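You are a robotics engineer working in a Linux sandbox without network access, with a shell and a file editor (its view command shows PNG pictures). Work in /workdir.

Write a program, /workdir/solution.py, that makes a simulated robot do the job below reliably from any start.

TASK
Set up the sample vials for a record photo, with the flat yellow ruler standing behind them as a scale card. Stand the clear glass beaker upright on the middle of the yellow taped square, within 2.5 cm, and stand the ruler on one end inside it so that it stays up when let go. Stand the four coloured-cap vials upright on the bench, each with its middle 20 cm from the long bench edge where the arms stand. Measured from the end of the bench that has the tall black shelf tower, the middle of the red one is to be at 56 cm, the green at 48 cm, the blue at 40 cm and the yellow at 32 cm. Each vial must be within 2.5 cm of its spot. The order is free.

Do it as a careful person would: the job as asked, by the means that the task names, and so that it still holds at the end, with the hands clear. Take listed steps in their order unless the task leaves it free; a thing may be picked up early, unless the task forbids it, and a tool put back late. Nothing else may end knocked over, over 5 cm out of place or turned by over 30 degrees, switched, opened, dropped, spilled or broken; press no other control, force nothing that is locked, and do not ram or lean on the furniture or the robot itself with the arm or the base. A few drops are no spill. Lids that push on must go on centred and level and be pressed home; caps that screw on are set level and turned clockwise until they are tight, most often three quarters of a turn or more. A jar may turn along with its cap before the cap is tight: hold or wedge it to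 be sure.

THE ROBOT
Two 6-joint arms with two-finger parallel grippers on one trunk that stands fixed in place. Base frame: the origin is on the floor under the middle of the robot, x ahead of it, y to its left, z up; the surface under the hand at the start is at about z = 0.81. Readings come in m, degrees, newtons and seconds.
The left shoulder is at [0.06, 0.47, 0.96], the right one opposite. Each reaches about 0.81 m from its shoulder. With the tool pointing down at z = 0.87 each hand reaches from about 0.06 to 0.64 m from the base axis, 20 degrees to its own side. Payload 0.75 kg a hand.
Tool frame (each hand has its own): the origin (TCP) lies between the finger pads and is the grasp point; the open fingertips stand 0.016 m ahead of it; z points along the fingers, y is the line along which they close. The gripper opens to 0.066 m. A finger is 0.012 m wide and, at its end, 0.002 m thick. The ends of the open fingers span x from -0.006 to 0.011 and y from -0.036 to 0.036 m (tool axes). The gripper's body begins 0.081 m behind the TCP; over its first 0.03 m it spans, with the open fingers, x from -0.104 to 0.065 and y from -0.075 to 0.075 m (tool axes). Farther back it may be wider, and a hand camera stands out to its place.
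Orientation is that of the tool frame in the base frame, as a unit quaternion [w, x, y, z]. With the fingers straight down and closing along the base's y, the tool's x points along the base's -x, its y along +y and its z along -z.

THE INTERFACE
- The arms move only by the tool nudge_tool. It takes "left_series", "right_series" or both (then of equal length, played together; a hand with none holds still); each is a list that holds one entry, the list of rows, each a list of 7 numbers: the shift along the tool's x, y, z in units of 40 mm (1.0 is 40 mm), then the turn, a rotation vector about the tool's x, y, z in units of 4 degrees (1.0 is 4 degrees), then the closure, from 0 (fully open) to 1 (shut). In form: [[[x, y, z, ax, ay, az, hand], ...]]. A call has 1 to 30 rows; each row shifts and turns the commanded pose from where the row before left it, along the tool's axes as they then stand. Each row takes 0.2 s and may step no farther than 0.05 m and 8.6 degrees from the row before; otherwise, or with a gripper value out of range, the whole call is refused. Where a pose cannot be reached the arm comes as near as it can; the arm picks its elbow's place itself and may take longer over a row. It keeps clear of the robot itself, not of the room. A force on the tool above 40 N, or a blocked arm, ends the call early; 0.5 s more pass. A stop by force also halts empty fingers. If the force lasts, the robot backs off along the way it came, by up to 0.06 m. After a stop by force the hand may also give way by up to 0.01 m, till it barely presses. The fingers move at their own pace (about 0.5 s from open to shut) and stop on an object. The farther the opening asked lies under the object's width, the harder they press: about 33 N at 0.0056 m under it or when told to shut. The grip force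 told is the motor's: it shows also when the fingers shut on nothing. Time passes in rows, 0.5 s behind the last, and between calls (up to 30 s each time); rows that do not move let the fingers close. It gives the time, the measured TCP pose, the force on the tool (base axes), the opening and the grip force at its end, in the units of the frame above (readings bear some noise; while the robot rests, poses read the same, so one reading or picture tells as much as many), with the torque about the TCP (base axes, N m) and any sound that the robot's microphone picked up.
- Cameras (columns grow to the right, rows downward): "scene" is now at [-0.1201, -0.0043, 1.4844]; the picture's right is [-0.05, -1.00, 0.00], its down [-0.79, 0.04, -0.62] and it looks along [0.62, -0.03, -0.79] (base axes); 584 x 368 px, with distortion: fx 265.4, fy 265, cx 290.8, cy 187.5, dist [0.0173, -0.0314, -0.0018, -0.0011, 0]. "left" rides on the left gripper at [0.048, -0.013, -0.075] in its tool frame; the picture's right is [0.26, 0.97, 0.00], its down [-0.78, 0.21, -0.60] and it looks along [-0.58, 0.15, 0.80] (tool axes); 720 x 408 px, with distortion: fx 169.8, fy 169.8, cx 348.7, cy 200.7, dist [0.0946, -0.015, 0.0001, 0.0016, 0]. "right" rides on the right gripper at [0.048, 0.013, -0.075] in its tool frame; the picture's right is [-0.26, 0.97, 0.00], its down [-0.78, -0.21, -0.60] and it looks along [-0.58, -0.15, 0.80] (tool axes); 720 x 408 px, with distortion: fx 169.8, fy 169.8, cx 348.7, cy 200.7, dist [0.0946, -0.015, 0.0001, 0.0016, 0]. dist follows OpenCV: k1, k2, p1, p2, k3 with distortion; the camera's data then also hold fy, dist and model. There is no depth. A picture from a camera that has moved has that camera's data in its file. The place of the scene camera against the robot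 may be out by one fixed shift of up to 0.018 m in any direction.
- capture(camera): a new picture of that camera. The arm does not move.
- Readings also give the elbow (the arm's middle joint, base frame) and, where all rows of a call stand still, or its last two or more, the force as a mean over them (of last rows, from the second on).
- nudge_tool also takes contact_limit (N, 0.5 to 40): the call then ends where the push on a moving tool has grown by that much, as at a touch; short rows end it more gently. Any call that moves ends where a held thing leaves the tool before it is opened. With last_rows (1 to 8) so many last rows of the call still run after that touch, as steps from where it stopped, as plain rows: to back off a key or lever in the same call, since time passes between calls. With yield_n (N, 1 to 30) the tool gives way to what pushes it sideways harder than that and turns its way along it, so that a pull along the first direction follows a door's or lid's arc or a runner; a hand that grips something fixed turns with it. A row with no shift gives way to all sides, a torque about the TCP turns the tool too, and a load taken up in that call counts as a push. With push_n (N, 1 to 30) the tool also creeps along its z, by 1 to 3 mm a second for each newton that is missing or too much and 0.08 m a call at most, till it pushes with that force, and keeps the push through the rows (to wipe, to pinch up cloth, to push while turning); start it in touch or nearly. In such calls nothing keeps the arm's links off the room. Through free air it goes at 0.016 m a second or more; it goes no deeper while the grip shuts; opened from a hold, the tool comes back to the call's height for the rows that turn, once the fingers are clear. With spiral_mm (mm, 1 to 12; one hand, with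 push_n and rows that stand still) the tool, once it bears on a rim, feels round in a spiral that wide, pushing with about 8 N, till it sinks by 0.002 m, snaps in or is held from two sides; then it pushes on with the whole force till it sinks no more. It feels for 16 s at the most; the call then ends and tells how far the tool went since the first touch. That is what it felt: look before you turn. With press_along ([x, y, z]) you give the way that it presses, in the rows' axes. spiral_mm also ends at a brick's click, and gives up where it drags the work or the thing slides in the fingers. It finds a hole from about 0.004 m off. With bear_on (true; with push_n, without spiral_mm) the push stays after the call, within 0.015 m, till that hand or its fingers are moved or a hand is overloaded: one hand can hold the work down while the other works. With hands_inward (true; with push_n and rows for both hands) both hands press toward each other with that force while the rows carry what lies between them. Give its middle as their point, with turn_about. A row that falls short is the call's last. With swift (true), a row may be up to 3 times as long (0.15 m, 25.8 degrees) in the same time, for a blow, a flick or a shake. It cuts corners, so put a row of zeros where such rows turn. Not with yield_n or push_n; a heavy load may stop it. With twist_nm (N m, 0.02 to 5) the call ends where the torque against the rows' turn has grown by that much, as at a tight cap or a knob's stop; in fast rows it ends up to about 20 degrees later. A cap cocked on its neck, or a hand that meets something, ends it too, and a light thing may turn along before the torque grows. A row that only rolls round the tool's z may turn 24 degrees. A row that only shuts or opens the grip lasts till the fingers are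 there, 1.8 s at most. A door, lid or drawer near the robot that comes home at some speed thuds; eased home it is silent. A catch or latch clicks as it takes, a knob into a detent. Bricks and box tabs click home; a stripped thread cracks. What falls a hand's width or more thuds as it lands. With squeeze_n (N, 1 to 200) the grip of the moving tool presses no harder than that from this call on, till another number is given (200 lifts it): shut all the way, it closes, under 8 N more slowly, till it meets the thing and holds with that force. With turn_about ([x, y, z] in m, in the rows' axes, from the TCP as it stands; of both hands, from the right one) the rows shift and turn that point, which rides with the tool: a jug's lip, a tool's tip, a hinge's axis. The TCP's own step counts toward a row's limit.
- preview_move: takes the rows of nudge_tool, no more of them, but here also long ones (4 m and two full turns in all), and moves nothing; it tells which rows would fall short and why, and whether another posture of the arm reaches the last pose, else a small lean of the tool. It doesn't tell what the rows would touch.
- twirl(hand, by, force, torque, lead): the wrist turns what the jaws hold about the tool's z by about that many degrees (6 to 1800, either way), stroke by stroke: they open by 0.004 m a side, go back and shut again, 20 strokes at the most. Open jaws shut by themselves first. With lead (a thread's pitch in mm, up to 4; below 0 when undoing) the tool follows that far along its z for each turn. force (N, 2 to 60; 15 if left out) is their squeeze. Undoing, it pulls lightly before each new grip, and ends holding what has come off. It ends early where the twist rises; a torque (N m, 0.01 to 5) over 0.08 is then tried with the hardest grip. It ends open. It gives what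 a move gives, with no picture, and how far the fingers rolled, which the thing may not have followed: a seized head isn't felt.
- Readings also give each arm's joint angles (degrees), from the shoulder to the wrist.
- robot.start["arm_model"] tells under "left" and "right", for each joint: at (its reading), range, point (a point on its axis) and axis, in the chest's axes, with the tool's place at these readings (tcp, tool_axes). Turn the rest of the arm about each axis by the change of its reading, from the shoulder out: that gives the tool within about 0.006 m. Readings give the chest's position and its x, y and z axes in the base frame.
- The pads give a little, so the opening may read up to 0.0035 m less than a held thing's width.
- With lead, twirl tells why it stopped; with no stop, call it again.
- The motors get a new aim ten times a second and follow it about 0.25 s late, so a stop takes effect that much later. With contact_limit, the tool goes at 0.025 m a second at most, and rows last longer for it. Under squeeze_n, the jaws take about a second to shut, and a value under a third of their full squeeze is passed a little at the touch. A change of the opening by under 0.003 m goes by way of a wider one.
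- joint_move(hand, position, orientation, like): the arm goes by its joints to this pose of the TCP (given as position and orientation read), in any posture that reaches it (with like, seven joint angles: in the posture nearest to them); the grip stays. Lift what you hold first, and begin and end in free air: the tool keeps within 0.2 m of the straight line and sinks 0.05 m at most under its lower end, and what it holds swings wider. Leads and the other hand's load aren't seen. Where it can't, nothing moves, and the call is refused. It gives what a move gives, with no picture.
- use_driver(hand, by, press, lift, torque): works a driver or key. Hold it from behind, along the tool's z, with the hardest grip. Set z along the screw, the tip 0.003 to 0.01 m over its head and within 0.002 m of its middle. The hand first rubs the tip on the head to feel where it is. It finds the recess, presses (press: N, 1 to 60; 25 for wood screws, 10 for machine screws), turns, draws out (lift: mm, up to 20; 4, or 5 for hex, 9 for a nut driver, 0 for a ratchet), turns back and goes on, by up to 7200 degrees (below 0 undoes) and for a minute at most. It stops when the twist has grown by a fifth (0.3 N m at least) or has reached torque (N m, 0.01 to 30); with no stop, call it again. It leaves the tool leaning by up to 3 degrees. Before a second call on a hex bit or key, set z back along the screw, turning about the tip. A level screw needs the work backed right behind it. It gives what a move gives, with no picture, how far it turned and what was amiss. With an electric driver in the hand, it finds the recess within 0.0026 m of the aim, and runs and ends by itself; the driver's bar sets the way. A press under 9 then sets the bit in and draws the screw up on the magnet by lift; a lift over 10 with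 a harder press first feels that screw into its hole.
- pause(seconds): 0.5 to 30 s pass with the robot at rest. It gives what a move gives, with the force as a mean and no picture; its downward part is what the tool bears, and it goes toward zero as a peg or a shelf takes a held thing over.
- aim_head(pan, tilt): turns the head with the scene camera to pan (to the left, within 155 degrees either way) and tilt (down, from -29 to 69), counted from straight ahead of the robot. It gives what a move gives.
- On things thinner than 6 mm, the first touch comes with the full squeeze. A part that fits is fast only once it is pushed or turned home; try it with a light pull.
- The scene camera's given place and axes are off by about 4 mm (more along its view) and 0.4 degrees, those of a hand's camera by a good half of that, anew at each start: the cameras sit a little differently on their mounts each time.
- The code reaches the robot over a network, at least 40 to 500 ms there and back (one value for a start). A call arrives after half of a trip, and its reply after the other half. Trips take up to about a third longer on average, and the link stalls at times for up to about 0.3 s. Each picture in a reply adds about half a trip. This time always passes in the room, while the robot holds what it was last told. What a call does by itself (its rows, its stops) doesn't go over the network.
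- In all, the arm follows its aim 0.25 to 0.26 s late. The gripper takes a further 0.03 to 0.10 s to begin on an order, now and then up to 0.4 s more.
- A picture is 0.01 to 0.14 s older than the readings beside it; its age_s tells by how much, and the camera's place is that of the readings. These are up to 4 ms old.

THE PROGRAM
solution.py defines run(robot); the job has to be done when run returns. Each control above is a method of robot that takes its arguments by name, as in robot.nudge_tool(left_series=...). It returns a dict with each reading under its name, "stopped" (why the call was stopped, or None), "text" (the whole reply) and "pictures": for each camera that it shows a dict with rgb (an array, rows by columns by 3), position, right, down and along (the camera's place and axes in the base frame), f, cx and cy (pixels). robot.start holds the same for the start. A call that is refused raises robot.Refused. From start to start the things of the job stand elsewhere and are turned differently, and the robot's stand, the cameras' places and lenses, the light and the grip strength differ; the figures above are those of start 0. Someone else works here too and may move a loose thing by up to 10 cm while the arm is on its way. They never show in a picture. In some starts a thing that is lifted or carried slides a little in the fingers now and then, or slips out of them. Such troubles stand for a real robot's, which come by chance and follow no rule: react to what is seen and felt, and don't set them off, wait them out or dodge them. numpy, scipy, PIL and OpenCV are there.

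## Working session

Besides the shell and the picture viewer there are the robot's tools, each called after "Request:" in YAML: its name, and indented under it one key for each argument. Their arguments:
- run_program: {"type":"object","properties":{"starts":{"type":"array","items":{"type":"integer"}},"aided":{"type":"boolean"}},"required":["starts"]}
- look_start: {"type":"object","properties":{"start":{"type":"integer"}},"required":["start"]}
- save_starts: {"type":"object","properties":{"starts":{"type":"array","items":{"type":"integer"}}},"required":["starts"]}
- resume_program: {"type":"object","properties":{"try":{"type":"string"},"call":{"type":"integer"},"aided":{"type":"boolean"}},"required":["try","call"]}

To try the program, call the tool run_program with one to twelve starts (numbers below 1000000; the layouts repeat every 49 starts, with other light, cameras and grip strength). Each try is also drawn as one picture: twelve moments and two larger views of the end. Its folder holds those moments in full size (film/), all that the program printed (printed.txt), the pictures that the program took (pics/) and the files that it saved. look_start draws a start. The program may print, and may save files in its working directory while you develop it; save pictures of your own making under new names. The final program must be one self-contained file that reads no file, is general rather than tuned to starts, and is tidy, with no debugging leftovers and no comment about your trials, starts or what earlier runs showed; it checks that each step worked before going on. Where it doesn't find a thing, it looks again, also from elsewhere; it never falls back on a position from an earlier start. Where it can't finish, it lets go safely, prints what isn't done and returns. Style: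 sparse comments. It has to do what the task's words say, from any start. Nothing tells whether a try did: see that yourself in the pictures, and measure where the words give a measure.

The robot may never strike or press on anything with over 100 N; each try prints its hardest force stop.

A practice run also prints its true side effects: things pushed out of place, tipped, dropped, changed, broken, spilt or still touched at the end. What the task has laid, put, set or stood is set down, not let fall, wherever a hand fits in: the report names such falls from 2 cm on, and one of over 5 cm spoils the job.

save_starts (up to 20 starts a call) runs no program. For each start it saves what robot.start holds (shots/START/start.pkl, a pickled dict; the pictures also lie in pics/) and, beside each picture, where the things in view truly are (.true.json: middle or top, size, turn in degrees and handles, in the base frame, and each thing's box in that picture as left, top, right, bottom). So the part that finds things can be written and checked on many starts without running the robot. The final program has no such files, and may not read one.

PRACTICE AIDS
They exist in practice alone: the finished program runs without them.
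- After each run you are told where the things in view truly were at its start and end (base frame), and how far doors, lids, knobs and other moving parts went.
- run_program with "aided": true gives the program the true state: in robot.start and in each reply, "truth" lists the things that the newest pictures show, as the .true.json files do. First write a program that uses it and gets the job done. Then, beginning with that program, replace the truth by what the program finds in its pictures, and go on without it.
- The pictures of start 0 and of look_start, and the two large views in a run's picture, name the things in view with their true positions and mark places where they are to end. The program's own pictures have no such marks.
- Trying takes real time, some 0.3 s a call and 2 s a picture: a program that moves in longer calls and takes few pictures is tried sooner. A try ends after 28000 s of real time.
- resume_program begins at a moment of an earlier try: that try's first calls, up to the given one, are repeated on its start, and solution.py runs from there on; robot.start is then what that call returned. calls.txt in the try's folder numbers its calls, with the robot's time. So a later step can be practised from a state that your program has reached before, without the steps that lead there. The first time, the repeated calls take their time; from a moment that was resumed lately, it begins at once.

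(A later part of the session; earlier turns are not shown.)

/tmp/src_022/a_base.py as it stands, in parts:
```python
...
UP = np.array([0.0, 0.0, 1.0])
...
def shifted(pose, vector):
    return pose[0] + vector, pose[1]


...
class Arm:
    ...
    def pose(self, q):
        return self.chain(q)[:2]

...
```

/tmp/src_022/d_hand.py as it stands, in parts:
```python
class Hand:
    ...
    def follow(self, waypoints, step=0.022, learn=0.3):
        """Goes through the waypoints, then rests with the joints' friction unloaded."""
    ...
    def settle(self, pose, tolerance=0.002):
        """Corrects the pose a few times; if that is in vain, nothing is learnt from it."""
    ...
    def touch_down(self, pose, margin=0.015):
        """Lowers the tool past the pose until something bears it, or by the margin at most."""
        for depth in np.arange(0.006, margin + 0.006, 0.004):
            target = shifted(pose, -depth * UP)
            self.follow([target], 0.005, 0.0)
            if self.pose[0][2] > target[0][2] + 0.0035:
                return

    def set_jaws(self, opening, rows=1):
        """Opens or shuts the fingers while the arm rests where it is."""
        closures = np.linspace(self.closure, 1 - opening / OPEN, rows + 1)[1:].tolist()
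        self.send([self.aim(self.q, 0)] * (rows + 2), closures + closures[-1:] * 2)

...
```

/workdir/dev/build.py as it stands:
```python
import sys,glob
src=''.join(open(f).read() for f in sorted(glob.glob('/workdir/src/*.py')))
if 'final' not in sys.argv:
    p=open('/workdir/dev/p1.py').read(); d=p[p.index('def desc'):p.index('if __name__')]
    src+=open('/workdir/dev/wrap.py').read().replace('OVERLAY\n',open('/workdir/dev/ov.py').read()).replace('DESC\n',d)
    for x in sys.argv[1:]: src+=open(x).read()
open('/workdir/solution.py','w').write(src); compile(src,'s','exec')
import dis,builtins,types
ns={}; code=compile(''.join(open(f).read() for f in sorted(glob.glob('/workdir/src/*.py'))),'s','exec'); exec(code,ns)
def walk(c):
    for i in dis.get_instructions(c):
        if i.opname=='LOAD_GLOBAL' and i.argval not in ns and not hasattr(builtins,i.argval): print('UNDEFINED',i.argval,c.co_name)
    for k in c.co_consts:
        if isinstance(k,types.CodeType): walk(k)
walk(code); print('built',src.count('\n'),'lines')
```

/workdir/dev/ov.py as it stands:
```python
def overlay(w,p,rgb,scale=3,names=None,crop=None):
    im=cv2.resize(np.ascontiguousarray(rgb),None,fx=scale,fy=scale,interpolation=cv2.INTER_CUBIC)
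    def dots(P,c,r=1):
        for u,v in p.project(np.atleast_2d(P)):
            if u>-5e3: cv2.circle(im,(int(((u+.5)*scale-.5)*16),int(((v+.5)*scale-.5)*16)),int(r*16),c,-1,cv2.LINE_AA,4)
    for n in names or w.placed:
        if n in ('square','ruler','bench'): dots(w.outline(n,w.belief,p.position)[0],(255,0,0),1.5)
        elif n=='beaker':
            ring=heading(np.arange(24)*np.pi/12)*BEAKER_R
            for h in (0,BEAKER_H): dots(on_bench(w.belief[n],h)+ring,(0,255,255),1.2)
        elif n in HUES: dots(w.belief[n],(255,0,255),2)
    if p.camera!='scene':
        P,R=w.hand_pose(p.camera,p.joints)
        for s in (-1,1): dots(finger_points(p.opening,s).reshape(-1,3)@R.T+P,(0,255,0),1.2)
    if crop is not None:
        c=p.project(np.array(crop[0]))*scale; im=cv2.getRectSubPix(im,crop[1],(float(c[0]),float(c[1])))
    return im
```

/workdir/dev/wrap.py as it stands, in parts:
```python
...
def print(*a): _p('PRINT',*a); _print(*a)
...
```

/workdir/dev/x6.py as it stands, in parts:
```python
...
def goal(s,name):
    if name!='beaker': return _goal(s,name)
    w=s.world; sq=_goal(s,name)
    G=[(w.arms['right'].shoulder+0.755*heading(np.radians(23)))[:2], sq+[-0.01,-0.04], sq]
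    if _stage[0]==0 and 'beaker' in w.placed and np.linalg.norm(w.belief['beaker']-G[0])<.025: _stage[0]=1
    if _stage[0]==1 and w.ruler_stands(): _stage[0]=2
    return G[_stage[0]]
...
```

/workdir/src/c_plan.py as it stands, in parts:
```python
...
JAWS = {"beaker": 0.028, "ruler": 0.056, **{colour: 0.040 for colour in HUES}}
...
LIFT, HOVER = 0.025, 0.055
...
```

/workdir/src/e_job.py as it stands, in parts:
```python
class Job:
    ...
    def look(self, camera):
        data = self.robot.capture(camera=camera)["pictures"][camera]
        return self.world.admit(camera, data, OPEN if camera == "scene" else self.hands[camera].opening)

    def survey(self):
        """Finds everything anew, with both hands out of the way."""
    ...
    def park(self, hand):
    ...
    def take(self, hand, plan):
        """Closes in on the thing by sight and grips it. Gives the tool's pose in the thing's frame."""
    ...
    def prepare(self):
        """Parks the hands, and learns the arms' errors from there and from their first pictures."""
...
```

Request:
run_program:
  starts: [58,98,102,63]
  aided: true

```text
start 58: the program ran to its end; ended at 648 s after 241 calls; force stops 0; side effects: none; picture: runs/027_start58/film.png
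truly, at the start (base frame, m): sample vial middle [0.412, 0.223, 0.833], turned -15.0 degrees; black bench top [0.588, 0.165, 0.81], turned -90.0 degrees; sample vial middle [0.464, 0.208, 0.833], turned -66.0 degrees; lab beaker middle [0.493, -0.164, 0.857], turned 84.0 degrees; yellow taped square top [0.542, -0.01, 0.81], turned -90.0 degrees; ruler middle [0.341, -0.008, 0.811], turned -107.0 degrees; sample vial middle [0.402, -0.254, 0.833], turned -3.0 degrees; sample vial middle [0.485, -0.276, 0.833], turned -23.0 degrees; microplate lid middle [0.571, 0.14, 0.823], turned -90.0 degrees; microplate middle [0.571, 0.14, 0.817], turned -90.0 degrees
truly, at the end (base frame, m): sample vial middle [0.412, 0.223, 0.833], turned -15.0 degrees; black bench top [0.588, 0.165, 0.81], turned -90.0 degrees; sample vial middle [0.464, 0.208, 0.833], turned -66.0 degrees; lab beaker middle [0.493, -0.164, 0.857], turned 84.0 degrees; yellow taped square top [0.542, -0.01, 0.81], turned -90.0 degrees; ruler middle [0.408, 0.028, 0.811], turned -99.0 degrees; sample vial middle [0.402, -0.254, 0.833], turned -3.0 degrees; microplate lid middle [0.571, 0.14, 0.823], turned -90.0 degrees; microplate middle [0.571, 0.14, 0.817], turned -90.0 degrees; vial rack middle [0.584, 0.31, 0.824], turned -90.0 degrees; microplate middle [0.579, 0.485, 0.817], turned -88.0 degrees; twenty gram test weight middle [0.579, 0.626, 0.827], turned -90.0 degrees; fifty gram test weight middle [0.579, 0.657, 0.831], turned -90.0 degrees; test weight stand middle [0.579, 0.66, 0.818], turned -90.0 degrees
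(0, 200) 32.9 33.0 32.8LOST 32.6 32.9 32.8
(12, 200) 32.8 33.0 32.8 32.9 33.0 32.7
(0, 10) 33.7LOST 33.5 33.4 33.4 0.0 0.0
(12, 10) 33.5 33.4 33.4 33.1 33.5 33.4

start 98: the program ran to its end; ended at 543 s after 243 calls; force stops 0; side effects: none; picture: runs/027_start98/film.png
truly, at the start (base frame, m): sample vial middle [0.427, 0.199, 0.833], turned -168.0 degrees; black bench top [0.588, 0.115, 0.81], turned -90.0 degrees; sample vial middle [0.516, 0.15, 0.833], turned -90.0 degrees; lab beaker middle [0.651, -0.142, 0.857], turned 162.0 degrees; yellow taped square top [0.542, -0.06, 0.81], turned -90.0 degrees; ruler middle [0.388, -0.049, 0.811], turned 92.0 degrees; sample vial middle [0.455, -0.294, 0.833], turned 142.0 degrees; sample vial middle [0.501, -0.275, 0.833], turned -62.0 degrees; microplate lid middle [0.608, 0.09, 0.823], turned -90.0 degrees; microplate middle [0.608, 0.09, 0.817], turned -90.0 degrees
truly, at the end (base frame, m): sample vial middle [0.427, 0.199, 0.833], turned -168.0 degrees; black bench top [0.588, 0.115, 0.81], turned -90.0 degrees; sample vial middle [0.516, 0.15, 0.833], turned -90.0 degrees; lab beaker middle [0.651, -0.142, 0.857], turned 162.0 degrees; yellow taped square top [0.542, -0.06, 0.81], turned -90.0 degrees; ruler middle [0.444, -0.023, 0.811], turned 97.0 degrees; sample vial middle [0.455, -0.294, 0.833], turned 142.0 degrees; sample vial middle [0.501, -0.275, 0.833], turned -62.0 degrees; microplate lid middle [0.608, 0.09, 0.823], turned -90.0 degrees; microplate middle [0.608, 0.09, 0.817], turned -90.0 degrees; vial rack middle [0.621, 0.26, 0.824], turned -90.0 degrees; microplate middle [0.615, 0.435, 0.817], turned -89.0 degrees; twenty gram test weight middle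 [0.616, 0.576, 0.827], turned -90.0 degrees; fifty gram test weight middle [0.616, 0.607, 0.831], turned -90.0 degrees; test weight stand middle [0.616, 0.61, 0.818], turned -90.0 degrees
(0, 200) 32.9 32.7 32.6 32.7 32.9LOST 33.0
(12, 200) 33.0 32.6 32.7LOST 32.6LOST 32.6 33.0
(0, 10) 33.3LOST 0.2 33.4LOST 0.1 33.4LOST 33.4
(12, 10) 0.0 33.5 33.3LOST 33.4LOST 33.5 33.2

start 102: the program ran to its end; ended at 559 s after 229 calls; force stops 0; side effects: none; picture: runs/027_start102/film.png
truly, at the start (base frame, m): sample vial middle [0.427, 0.249, 0.833], turned -91.0 degrees; black bench top [0.588, 0.165, 0.81], turned -90.0 degrees; sample vial middle [0.507, 0.209, 0.833], turned -56.0 degrees; lab beaker middle [0.637, -0.193, 0.857], turned -141.0 degrees; yellow taped square top [0.542, -0.01, 0.81], turned -90.0 degrees; ruler middle [0.349, -0.081, 0.811], turned 91.0 degrees; sample vial middle [0.394, -0.225, 0.833], turned 134.0 degrees; sample vial middle [0.482, -0.214, 0.833], turned -26.0 degrees; microplate lid middle [0.594, 0.14, 0.823], turned -90.0 degrees; microplate middle [0.594, 0.14, 0.817], turned -90.0 degrees
truly, at the end (base frame, m): sample vial middle [0.427, 0.249, 0.833], turned -91.0 degrees; black bench top [0.588, 0.165, 0.81], turned -90.0 degrees; sample vial middle [0.507, 0.209, 0.833], turned -56.0 degrees; lab beaker middle [0.637, -0.193, 0.857], turned -141.0 degrees; yellow taped square top [0.542, -0.01, 0.81], turned -90.0 degrees; ruler middle [0.403, -0.052, 0.811], turned 92.0 degrees; sample vial middle [0.4, -0.226, 0.833], turned 131.0 degrees; sample vial middle [0.482, -0.214, 0.833], turned -26.0 degrees; microplate lid middle [0.594, 0.14, 0.823], turned -90.0 degrees; microplate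 middle [0.594, 0.14, 0.817], turned -90.0 degrees; microplate middle [0.602, 0.485, 0.817], turned -88.0 degrees; vial rack middle [0.607, 0.31, 0.824], turned -90.0 degrees; twenty gram test weight middle [0.602, 0.626, 0.827], turned -90.0 degrees
(0, 200) 32.8 32.9 32.9 33.0 32.8 32.5
(12, 200) 32.8 32.7 32.5 32.6 32.9 32.8
(0, 10) 33.2 33.2 33.6 33.7 33.4 33.5
(12, 10) 33.3 33.6 33.4 33.5 33.5 33.3

start 63: the program ran to its end; ended at 640 s after 249 calls; force stops 0; side effects: none; picture: runs/027_start63/film.png
truly, at the start (base frame, m): sample vial middle [0.424, 0.185, 0.833], turned 17.0 degrees; black bench top [0.588, 0.165, 0.81], turned -90.0 degrees; sample vial middle [0.487, 0.149, 0.833], turned 153.0 degrees; lab beaker middle [0.601, -0.265, 0.857], turned 146.0 degrees; yellow taped square top [0.542, -0.01, 0.81], turned -90.0 degrees; ruler middle [0.328, 0.019, 0.811], turned -105.0 degrees; sample vial middle [0.385, -0.295, 0.833], turned 115.0 degrees; sample vial middle [0.458, -0.267, 0.833], turned -27.0 degrees; microplate lid middle [0.585, 0.14, 0.823], turned -90.0 degrees; microplate middle [0.585, 0.14, 0.817], turned -90.0 degrees
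truly, at the end (base frame, m): sample vial middle [0.424, 0.185, 0.833], turned 17.0 degrees; black bench top [0.588, 0.165, 0.81], turned -90.0 degrees; sample vial middle [0.487, 0.149, 0.833], turned 153.0 degrees; lab beaker middle [0.601, -0.265, 0.857], turned 146.0 degrees; yellow taped square top [0.542, -0.01, 0.81], turned -90.0 degrees; ruler middle [0.337, 0.062, 0.811], turned -102.0 degrees; sample vial middle [0.385, -0.295, 0.833], turned 115.0 degrees; sample vial middle [0.458, -0.267, 0.833], turned -27.0 degrees; microplate lid middle [0.585, 0.14, 0.823], turned -90.0 degrees; microplate middle [0.585, 0.14, 0.817], turned -90.0 degrees; vial rack middle [0.598, 0.31, 0.824], turned -90.0 degrees; microplate middle [0.593, 0.485, 0.817], turned -88.0 degrees; twenty gram test weight middle [0.593, 0.626, 0.827], turned -90.0 degrees
(0, 200) 32.8 33.1 0.2 32.7 32.7 32.8>32.5
(12, 200) 32.8 32.9 32.6 32.7 32.5 0.0
(0, 10) 33.3 33.3 33.3 33.1 0.0 33.3
(12, 10) 33.4 33.0 33.1 33.7 33.1 33.4
```

```bash
cd /workdir/dev; cat > x9.py <<'E'

def _run(robot):
    job=Job(robot); w=job.world; job.prepare(); job.survey(); pl=job.planner
    for name,true,n in (('blue','sample vial',14),('beaker','lab beaker',8)):
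        plan=pl.plan(name,job.goal(name)); hand=job.hands[plan.hand]; out=[]
        job.take(hand,plan); base=hand.pose
        def see():
            job.look(hand.name); T=[t for t in _S['truth'] if t['name']==true]
            t=min(T,key=lambda t:np.linalg.norm(np.array(t['centre'])-hand.pose[0])); return (t['centre'][2]-hand.pose[0][2])*1e3,t['tilt']
        for k in range(n):
            z0,_=see()
            try:
                hand.follow([shifted(base,.05*UP),shifted(base,.02*UP),shifted(base,.05*UP),shifted(base,.03*UP)],.008)
                z1,t=see(); out.append('%+.0f/%d'%(z1-z0,t)); hand.touch_down(base); hand.set_jaws(JAWS[name],5); hand.settle(base); hand.set_jaws(0,6)
            except Trouble as e: out.append('LOST'); break
        print(name,*out); hand.set_jaws(JAWS[name],5); hand.follow([shifted(hand.pose,HOVER*UP)],.008); job.park(hand); job.survey()
E
python3 build.py x9.py
```

```text
built 1718 lines
```

Request:
run_program:
  starts: [98]
  aided: true

```text
start 98: the program ran to its end; ended at 520 s after 233 calls; force stops 0; side effects: sample tipped; sample tipped; picture: runs/028_start98/film.png
truly, at the start (base frame, m): sample vial middle [0.427, 0.199, 0.833], turned -168.0 degrees; black bench top [0.588, 0.115, 0.81], turned -90.0 degrees; sample vial middle [0.516, 0.15, 0.833], turned -90.0 degrees; lab beaker middle [0.651, -0.142, 0.857], turned 162.0 degrees; yellow taped square top [0.542, -0.06, 0.81], turned -90.0 degrees; ruler middle [0.388, -0.049, 0.811], turned 92.0 degrees; sample vial middle [0.455, -0.294, 0.833], turned 142.0 degrees; sample vial middle [0.501, -0.275, 0.833], turned -62.0 degrees; microplate lid middle [0.608, 0.09, 0.823], turned -90.0 degrees; microplate middle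 [0.608, 0.09, 0.817], turned -90.0 degrees
truly, at the end (base frame, m): sample vial middle [0.427, 0.199, 0.833], turned -168.0 degrees; black bench top [0.588, 0.115, 0.81], turned -90.0 degrees; sample vial middle [0.516, 0.15, 0.833], turned -90.0 degrees; lab beaker middle [0.627, -0.098, 0.857], turned 106.0 degrees; yellow taped square top [0.542, -0.06, 0.81], turned -90.0 degrees; ruler middle [0.388, -0.049, 0.811], turned 92.0 degrees; sample vial middle [0.478, -0.279, 0.817], turned 63.0 degrees; sample vial middle [0.518, -0.263, 0.817], turned -66.0 degrees; microplate middle [0.615, 0.435, 0.817], turned -89.0 degrees; twenty gram test weight middle [0.616, 0.576, 0.827], turned -90.0 degrees; vial rack middle [0.621, 0.26, 0.824], turned -90.0 degrees; fifty gram test weight middle [0.616, 0.607, 0.831], turned -90.0 degrees; test weight stand middle [0.616, 0.61, 0.818], turned -90.0 degrees
truly, parts that move: front clamp jaw slides from -1 (shut) to 3 (open) mm: -1.1 at the start, -1.1 to -1.1 on the way, -1.1 at the end; rear clamp jaw slides from -1 (shut) to 3 (open) mm: -1.1 at the start, -1.1 to -1.1 on the way, -1.1 at the end
blue +0/1 +0/0 -28/90 -30/90 -30/90 -30/90 -29/90 -31/90 -27/90 -31/90 -31/90 -30/90 -29/90 -28/90
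beaker -1/3 -1/2 -2/5 -1/6 -2/6 -1/4 -1/3 LOST
```

```bash
cd /workdir/dev; grep -v "T $" ../runs/028_start98/trace.txt | sed -n '/jaws 0.0 ->/,$p' | sed -n 14,42p | cut -c1-150; grep -B8 -A1 STOP ../runs/028_start98/trace.txt | cut -c1-150
```

```text
  #33 r to [ 454. -299.  847.] err [0.7 0.8 0.9] rot 0.5 F [ 2.  1. -3.] w 40.0 (0.008, 0.7)
  #34 r jaws 0 -> 0.0 24.9 [ 454.6 -299.1  848.2]
      T  vial[ 472 -301  817]t90  vial[ 518 -263  817]t90
  #36 r to [ 454. -299.  877.] err [-0.6 -1.1 -0.8] rot 0.3 F [-4. -3. -3.] w 0.0 (0.008,)
      T  vial[ 472 -301  817]t90  vial[ 518 -263  817]t90
  #38 r to [ 454. -299.  841.] err [-0.3 -0.8 -0.5] rot 0.2 F [ 0.  0. -1.] w 0.0 (0.005, 0.0)
  #39 r to [ 454. -299.  837.] err [ 1.3 -0.4  1.1] rot 0.2 F [2. 1. 0.] w 0.0 (0.005, 0.0)
  #40 r to [ 454. -299.  833.] err [2.5 0.7 4.8] rot 0.8 F [-4. -2.  4.] w 0.0 (0.005, 0.0)
  #41 r jaws 0.04 -> 39.7 0.0 [ 456.6 -298.3  838.6]
  #42 r to [ 454. -299.  847.] err [-0.2 -1.2 -0.7] rot 0.2 F [-0.  0. -2.] w 39.7 (0.008, 0.7)
  #43 r jaws 0 -> 0.0 23.2 [ 453.8 -300.4  847. ]
      T  vial[ 478 -279  817]t90  vial[ 518 -263  817]t90
  #45 r to [ 454. -299.  877.] err [-1.   0.7 -0.9] rot 0.4 F [-0.  0. -1.] w 0.0 (0.008,)
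      T  vial[ 478 -279  817]t90  vial[ 518 -263  817]t90
  #47 r to [ 454. -299.  841.] err [2.1 0.6 0.4] rot 0.5 F [7. 4. 0.] w 0.0 (0.005, 0.0)
  #48 r to [ 454. -299.  837.] err [ 0.4  0.6 -0.5] rot 0.2 F [ 2.  2. -1.] w 0.0 (0.005, 0.0)
  #49 r to [ 454. -299.  833.] err [-0.1 -0.3 -0.1] rot 0.1 F [-0.  0. -1.] w 0.0 (0.005, 0.0)
  #50 r to [ 454. -299.  829.] err [ 0.2 -0.  -1.2] rot 0.4 F [ 1.  1. -1.] w 0.0 (0.005, 0.0)
  #51 r jaws 0.04 -> 40.3 0.1 [ 454.4 -299.3  828.4]
  #52 r to [ 454. -299.  847.] err [ 1.6  0.1 -0.3] rot 0.2 F [ 9.  3. -0.] w 40.3 (0.008, 0.7)
  #53 r jaws 0 -> 0.0 22.9 [ 455.9 -299.6  847.2]
      T  vial[ 478 -279  817]t90  vial[ 518 -263  817]t90
  #55 r to [ 454. -299.  877.] err [-0.   0.3  0.1] rot 0.3 F [ 1.  1. -3.] w 0.0 (0.008,)
      T  vial[ 478 -279  817]t90  vial[ 518 -263  817]t90
  #57 r to [ 454. -299.  841.] err [-1.2 -0.1 -1. ] rot 0.4 F [-5. -1. -3.] w 0.0 (0.005, 0.0)
  #58 r to [ 454. -299.  837.] err [ 0.9 -0.1 -0.4] rot 0.4 F [ 3.  0. -3.] w 0.0 (0.005, 0.0)
  #59 r to [ 454. -299.  833.] err [0.9 0.5 0.6] rot 0.5 F [ 3.  1. -1.] w 0.0 (0.005, 0.0)
  #60 r to [ 454. -299.  829.] err [-0.1 -0.  -0.3] rot 0.1 F [ 4.  2. -2.] w 0.0 (0.005, 0.0)
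  #61 r jaws 0.04 -> 39.8 0.3 [ 453.9 -299.6  829.2]
  #217 r to [ 627. -120.  937.] err [-0.9  0.7 -1.2] rot 0.2 F [-7. -4. -4.] w 4.8 (0.008,)
      T eaker[ 650 -141  884]t3  vial[ 478 -279  817]t90  vial[ 518 -263  817]t90
  #219 r to [ 627. -120.  901.] err [1.8 3.1 9.6] rot 1.1 F [10.  3.  4.] w 4.8 (0.005, 0.0)
  #220 r jaws 0.028 -> 27.9 0.1 [ 627.7 -116.   910.8]
  #221 r to [ 627. -120.  907.] err [0.6 0.7 2.1] rot 0.2 F [ 8.  2. -1.] w 27.9 (0.008, 0.7)
  #222 r to [ 627. -120.  907.] err [0.4 1.  1.3] rot 0.2 F [ 4.  2. -1.] w 27.9 (0.008, 0.7)
  #223 r jaws 0 -> 5.1 29.1 [ 626.7 -118.   908.8]
      T eaker[ 646 -142  858]t1  vial[ 478 -279  817]t90  vial[ 518 -263  817]t90
   STOP time_s: 506.9
left_position: [0.2997, 0.4106, 1.0702]
```

```bash
cd /workdir/dev; grep -v "T $" ../runs/028_start98/trace.txt | sed -n '/jaws 0.0 ->/,$p' | sed -n 1,14p | cut -c1-150; ls ../runs/028_start98/ | head -20 | tr '\n' ' '; python3 - <<E
import cv2,numpy as np,glob
f=sorted(glob.glob('/workdir/runs/028_start98/pics/*right*.png')); print([x.split('/')[-1] for x in f[:14]])
E
```

```text
  #19 r jaws 0.0 -> 13.0 32.2 [ 453.9 -299.3  847.4]
      T  vial[ 456 -296  833]t1
  #21 r to [ 454. -299.  877.] err [-1.5  0.2 -0.3] rot 0.5 F [-6. -3. -4.] w 13.0 (0.008,)
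      T  vial[ 455 -296  863]t1
  #23 r to [ 454. -299.  841.] err [1.8 0.7 5.4] rot 0.8 F [-7. -4.  2.] w 13.1 (0.005, 0.0)
  #24 r jaws 0.04 -> 40.3 0.0 [ 456.3 -298.4  847.3]
  #25 r to [ 454. -299.  847.] err [2.2 1.  2.5] rot 0.6 F [ 5.  3. -0.] w 40.3 (0.008, 0.7)
  #26 r to [ 454. -299.  847.] err [-0.6 -0.7 -0.8] rot 0.5 F [ 2.  2. -1.] w 40.3 (0.008, 0.7)
  #27 r jaws 0 -> 12.5 32.4 [ 453.8 -300.4  846.8]
  #29 r to [ 454. -299.  877.] err [-1.1 -0.3 -0.7] rot 0.4 F [-6. -4. -5.] w 12.5 (0.008,)
      T  vial[ 459 -295  863]t0
  #31 r to [ 454. -299.  841.] err [2.8 0.8 5. ] rot 0.9 F [-1. -1.  1.] w 12.4 (0.005, 0.0)
  #32 r jaws 0.04 -> 40.0 0.2 [ 456.9 -298.9  846.6]
  #33 r to [ 454. -299.  847.] err [0.7 0.8 0.9] rot 0.5 F [ 2.  1. -3.] w 40.0 (0.008, 0.7)
calls.txt film film.png log.pkl ov004_scene.jpg ov005_right.jpg ov006_left.jpg ov007_scene.jpg ov008_right.jpg ov009_left.jpg ov011_right.jpg ov014_right.jpg ov017_right.jpg ov160_scene.jpg ov161_right.jpg ov162_left.jpg ov164_right.jpg ov167_right.jpg ov170_right.jpg ov231_scene.jpg ['000_right.png', '006_right.png', '009_right.png', '013_right.png', '016_right.png', '020_right.png', '024_right.png', '027_right.png', '035_right.png', '038_right.png', '044_right.png', '047_right.png', '056_right.png', '059_right.png']
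```

```bash
cd /workdir; ls; ls runs | tail -20; wc -l src/*.py; cat dev/build.py
```

```text
dev
heads
pics
runs
sets
shots
solution.py
src
start0
view
022_start102
022_start59
022_start63
022_start65
022_start98
022_start99
023_start101
024_start109
024_start115
024_start52
024_start98
025_start52
026_start52
026_start58
026_start98
027_start102
027_start58
027_start63
027_start98
028_start98
  357 src/a_base.py
  607 src/b_world.py
  298 src/c_plan.py
  102 src/d_hand.py
  267 src/e_job.py
 1631 total
import sys,glob
src=''.join(open(f).read() for f in sorted(glob.glob('/workdir/src/*.py')))
if 'final' not in sys.argv:
    p=open('/workdir/dev/p1.py').read(); d=p[p.index('def desc'):p.index('if __name__')]
    src+=open('/workdir/dev/wrap.py').read().replace('OVERLAY\n',open('/workdir/dev/ov.py').read()).replace('DESC\n',d)
    for x in sys.argv[1:]: src+=open(x).read()
open('/workdir/solution.py','w').write(src); compile(src,'s','exec')
import dis,builtins,types
ns={}; code=compile(''.join(open(f).read() for f in sorted(glob.glob('/workdir/src/*.py'))),'s','exec'); exec(code,ns)
def walk(c):
    for i in dis.get_instructions(c):
        if i.opname=='LOAD_GLOBAL' and i.argval not in ns and not hasattr(builtins,i.argval): print('UNDEFINED',i.argval,c.co_name)
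    for k in c.co_consts:
        if isinstance(k,types.CodeType): walk(k)
walk(code); print('built',src.count('\n'),'lines')
```

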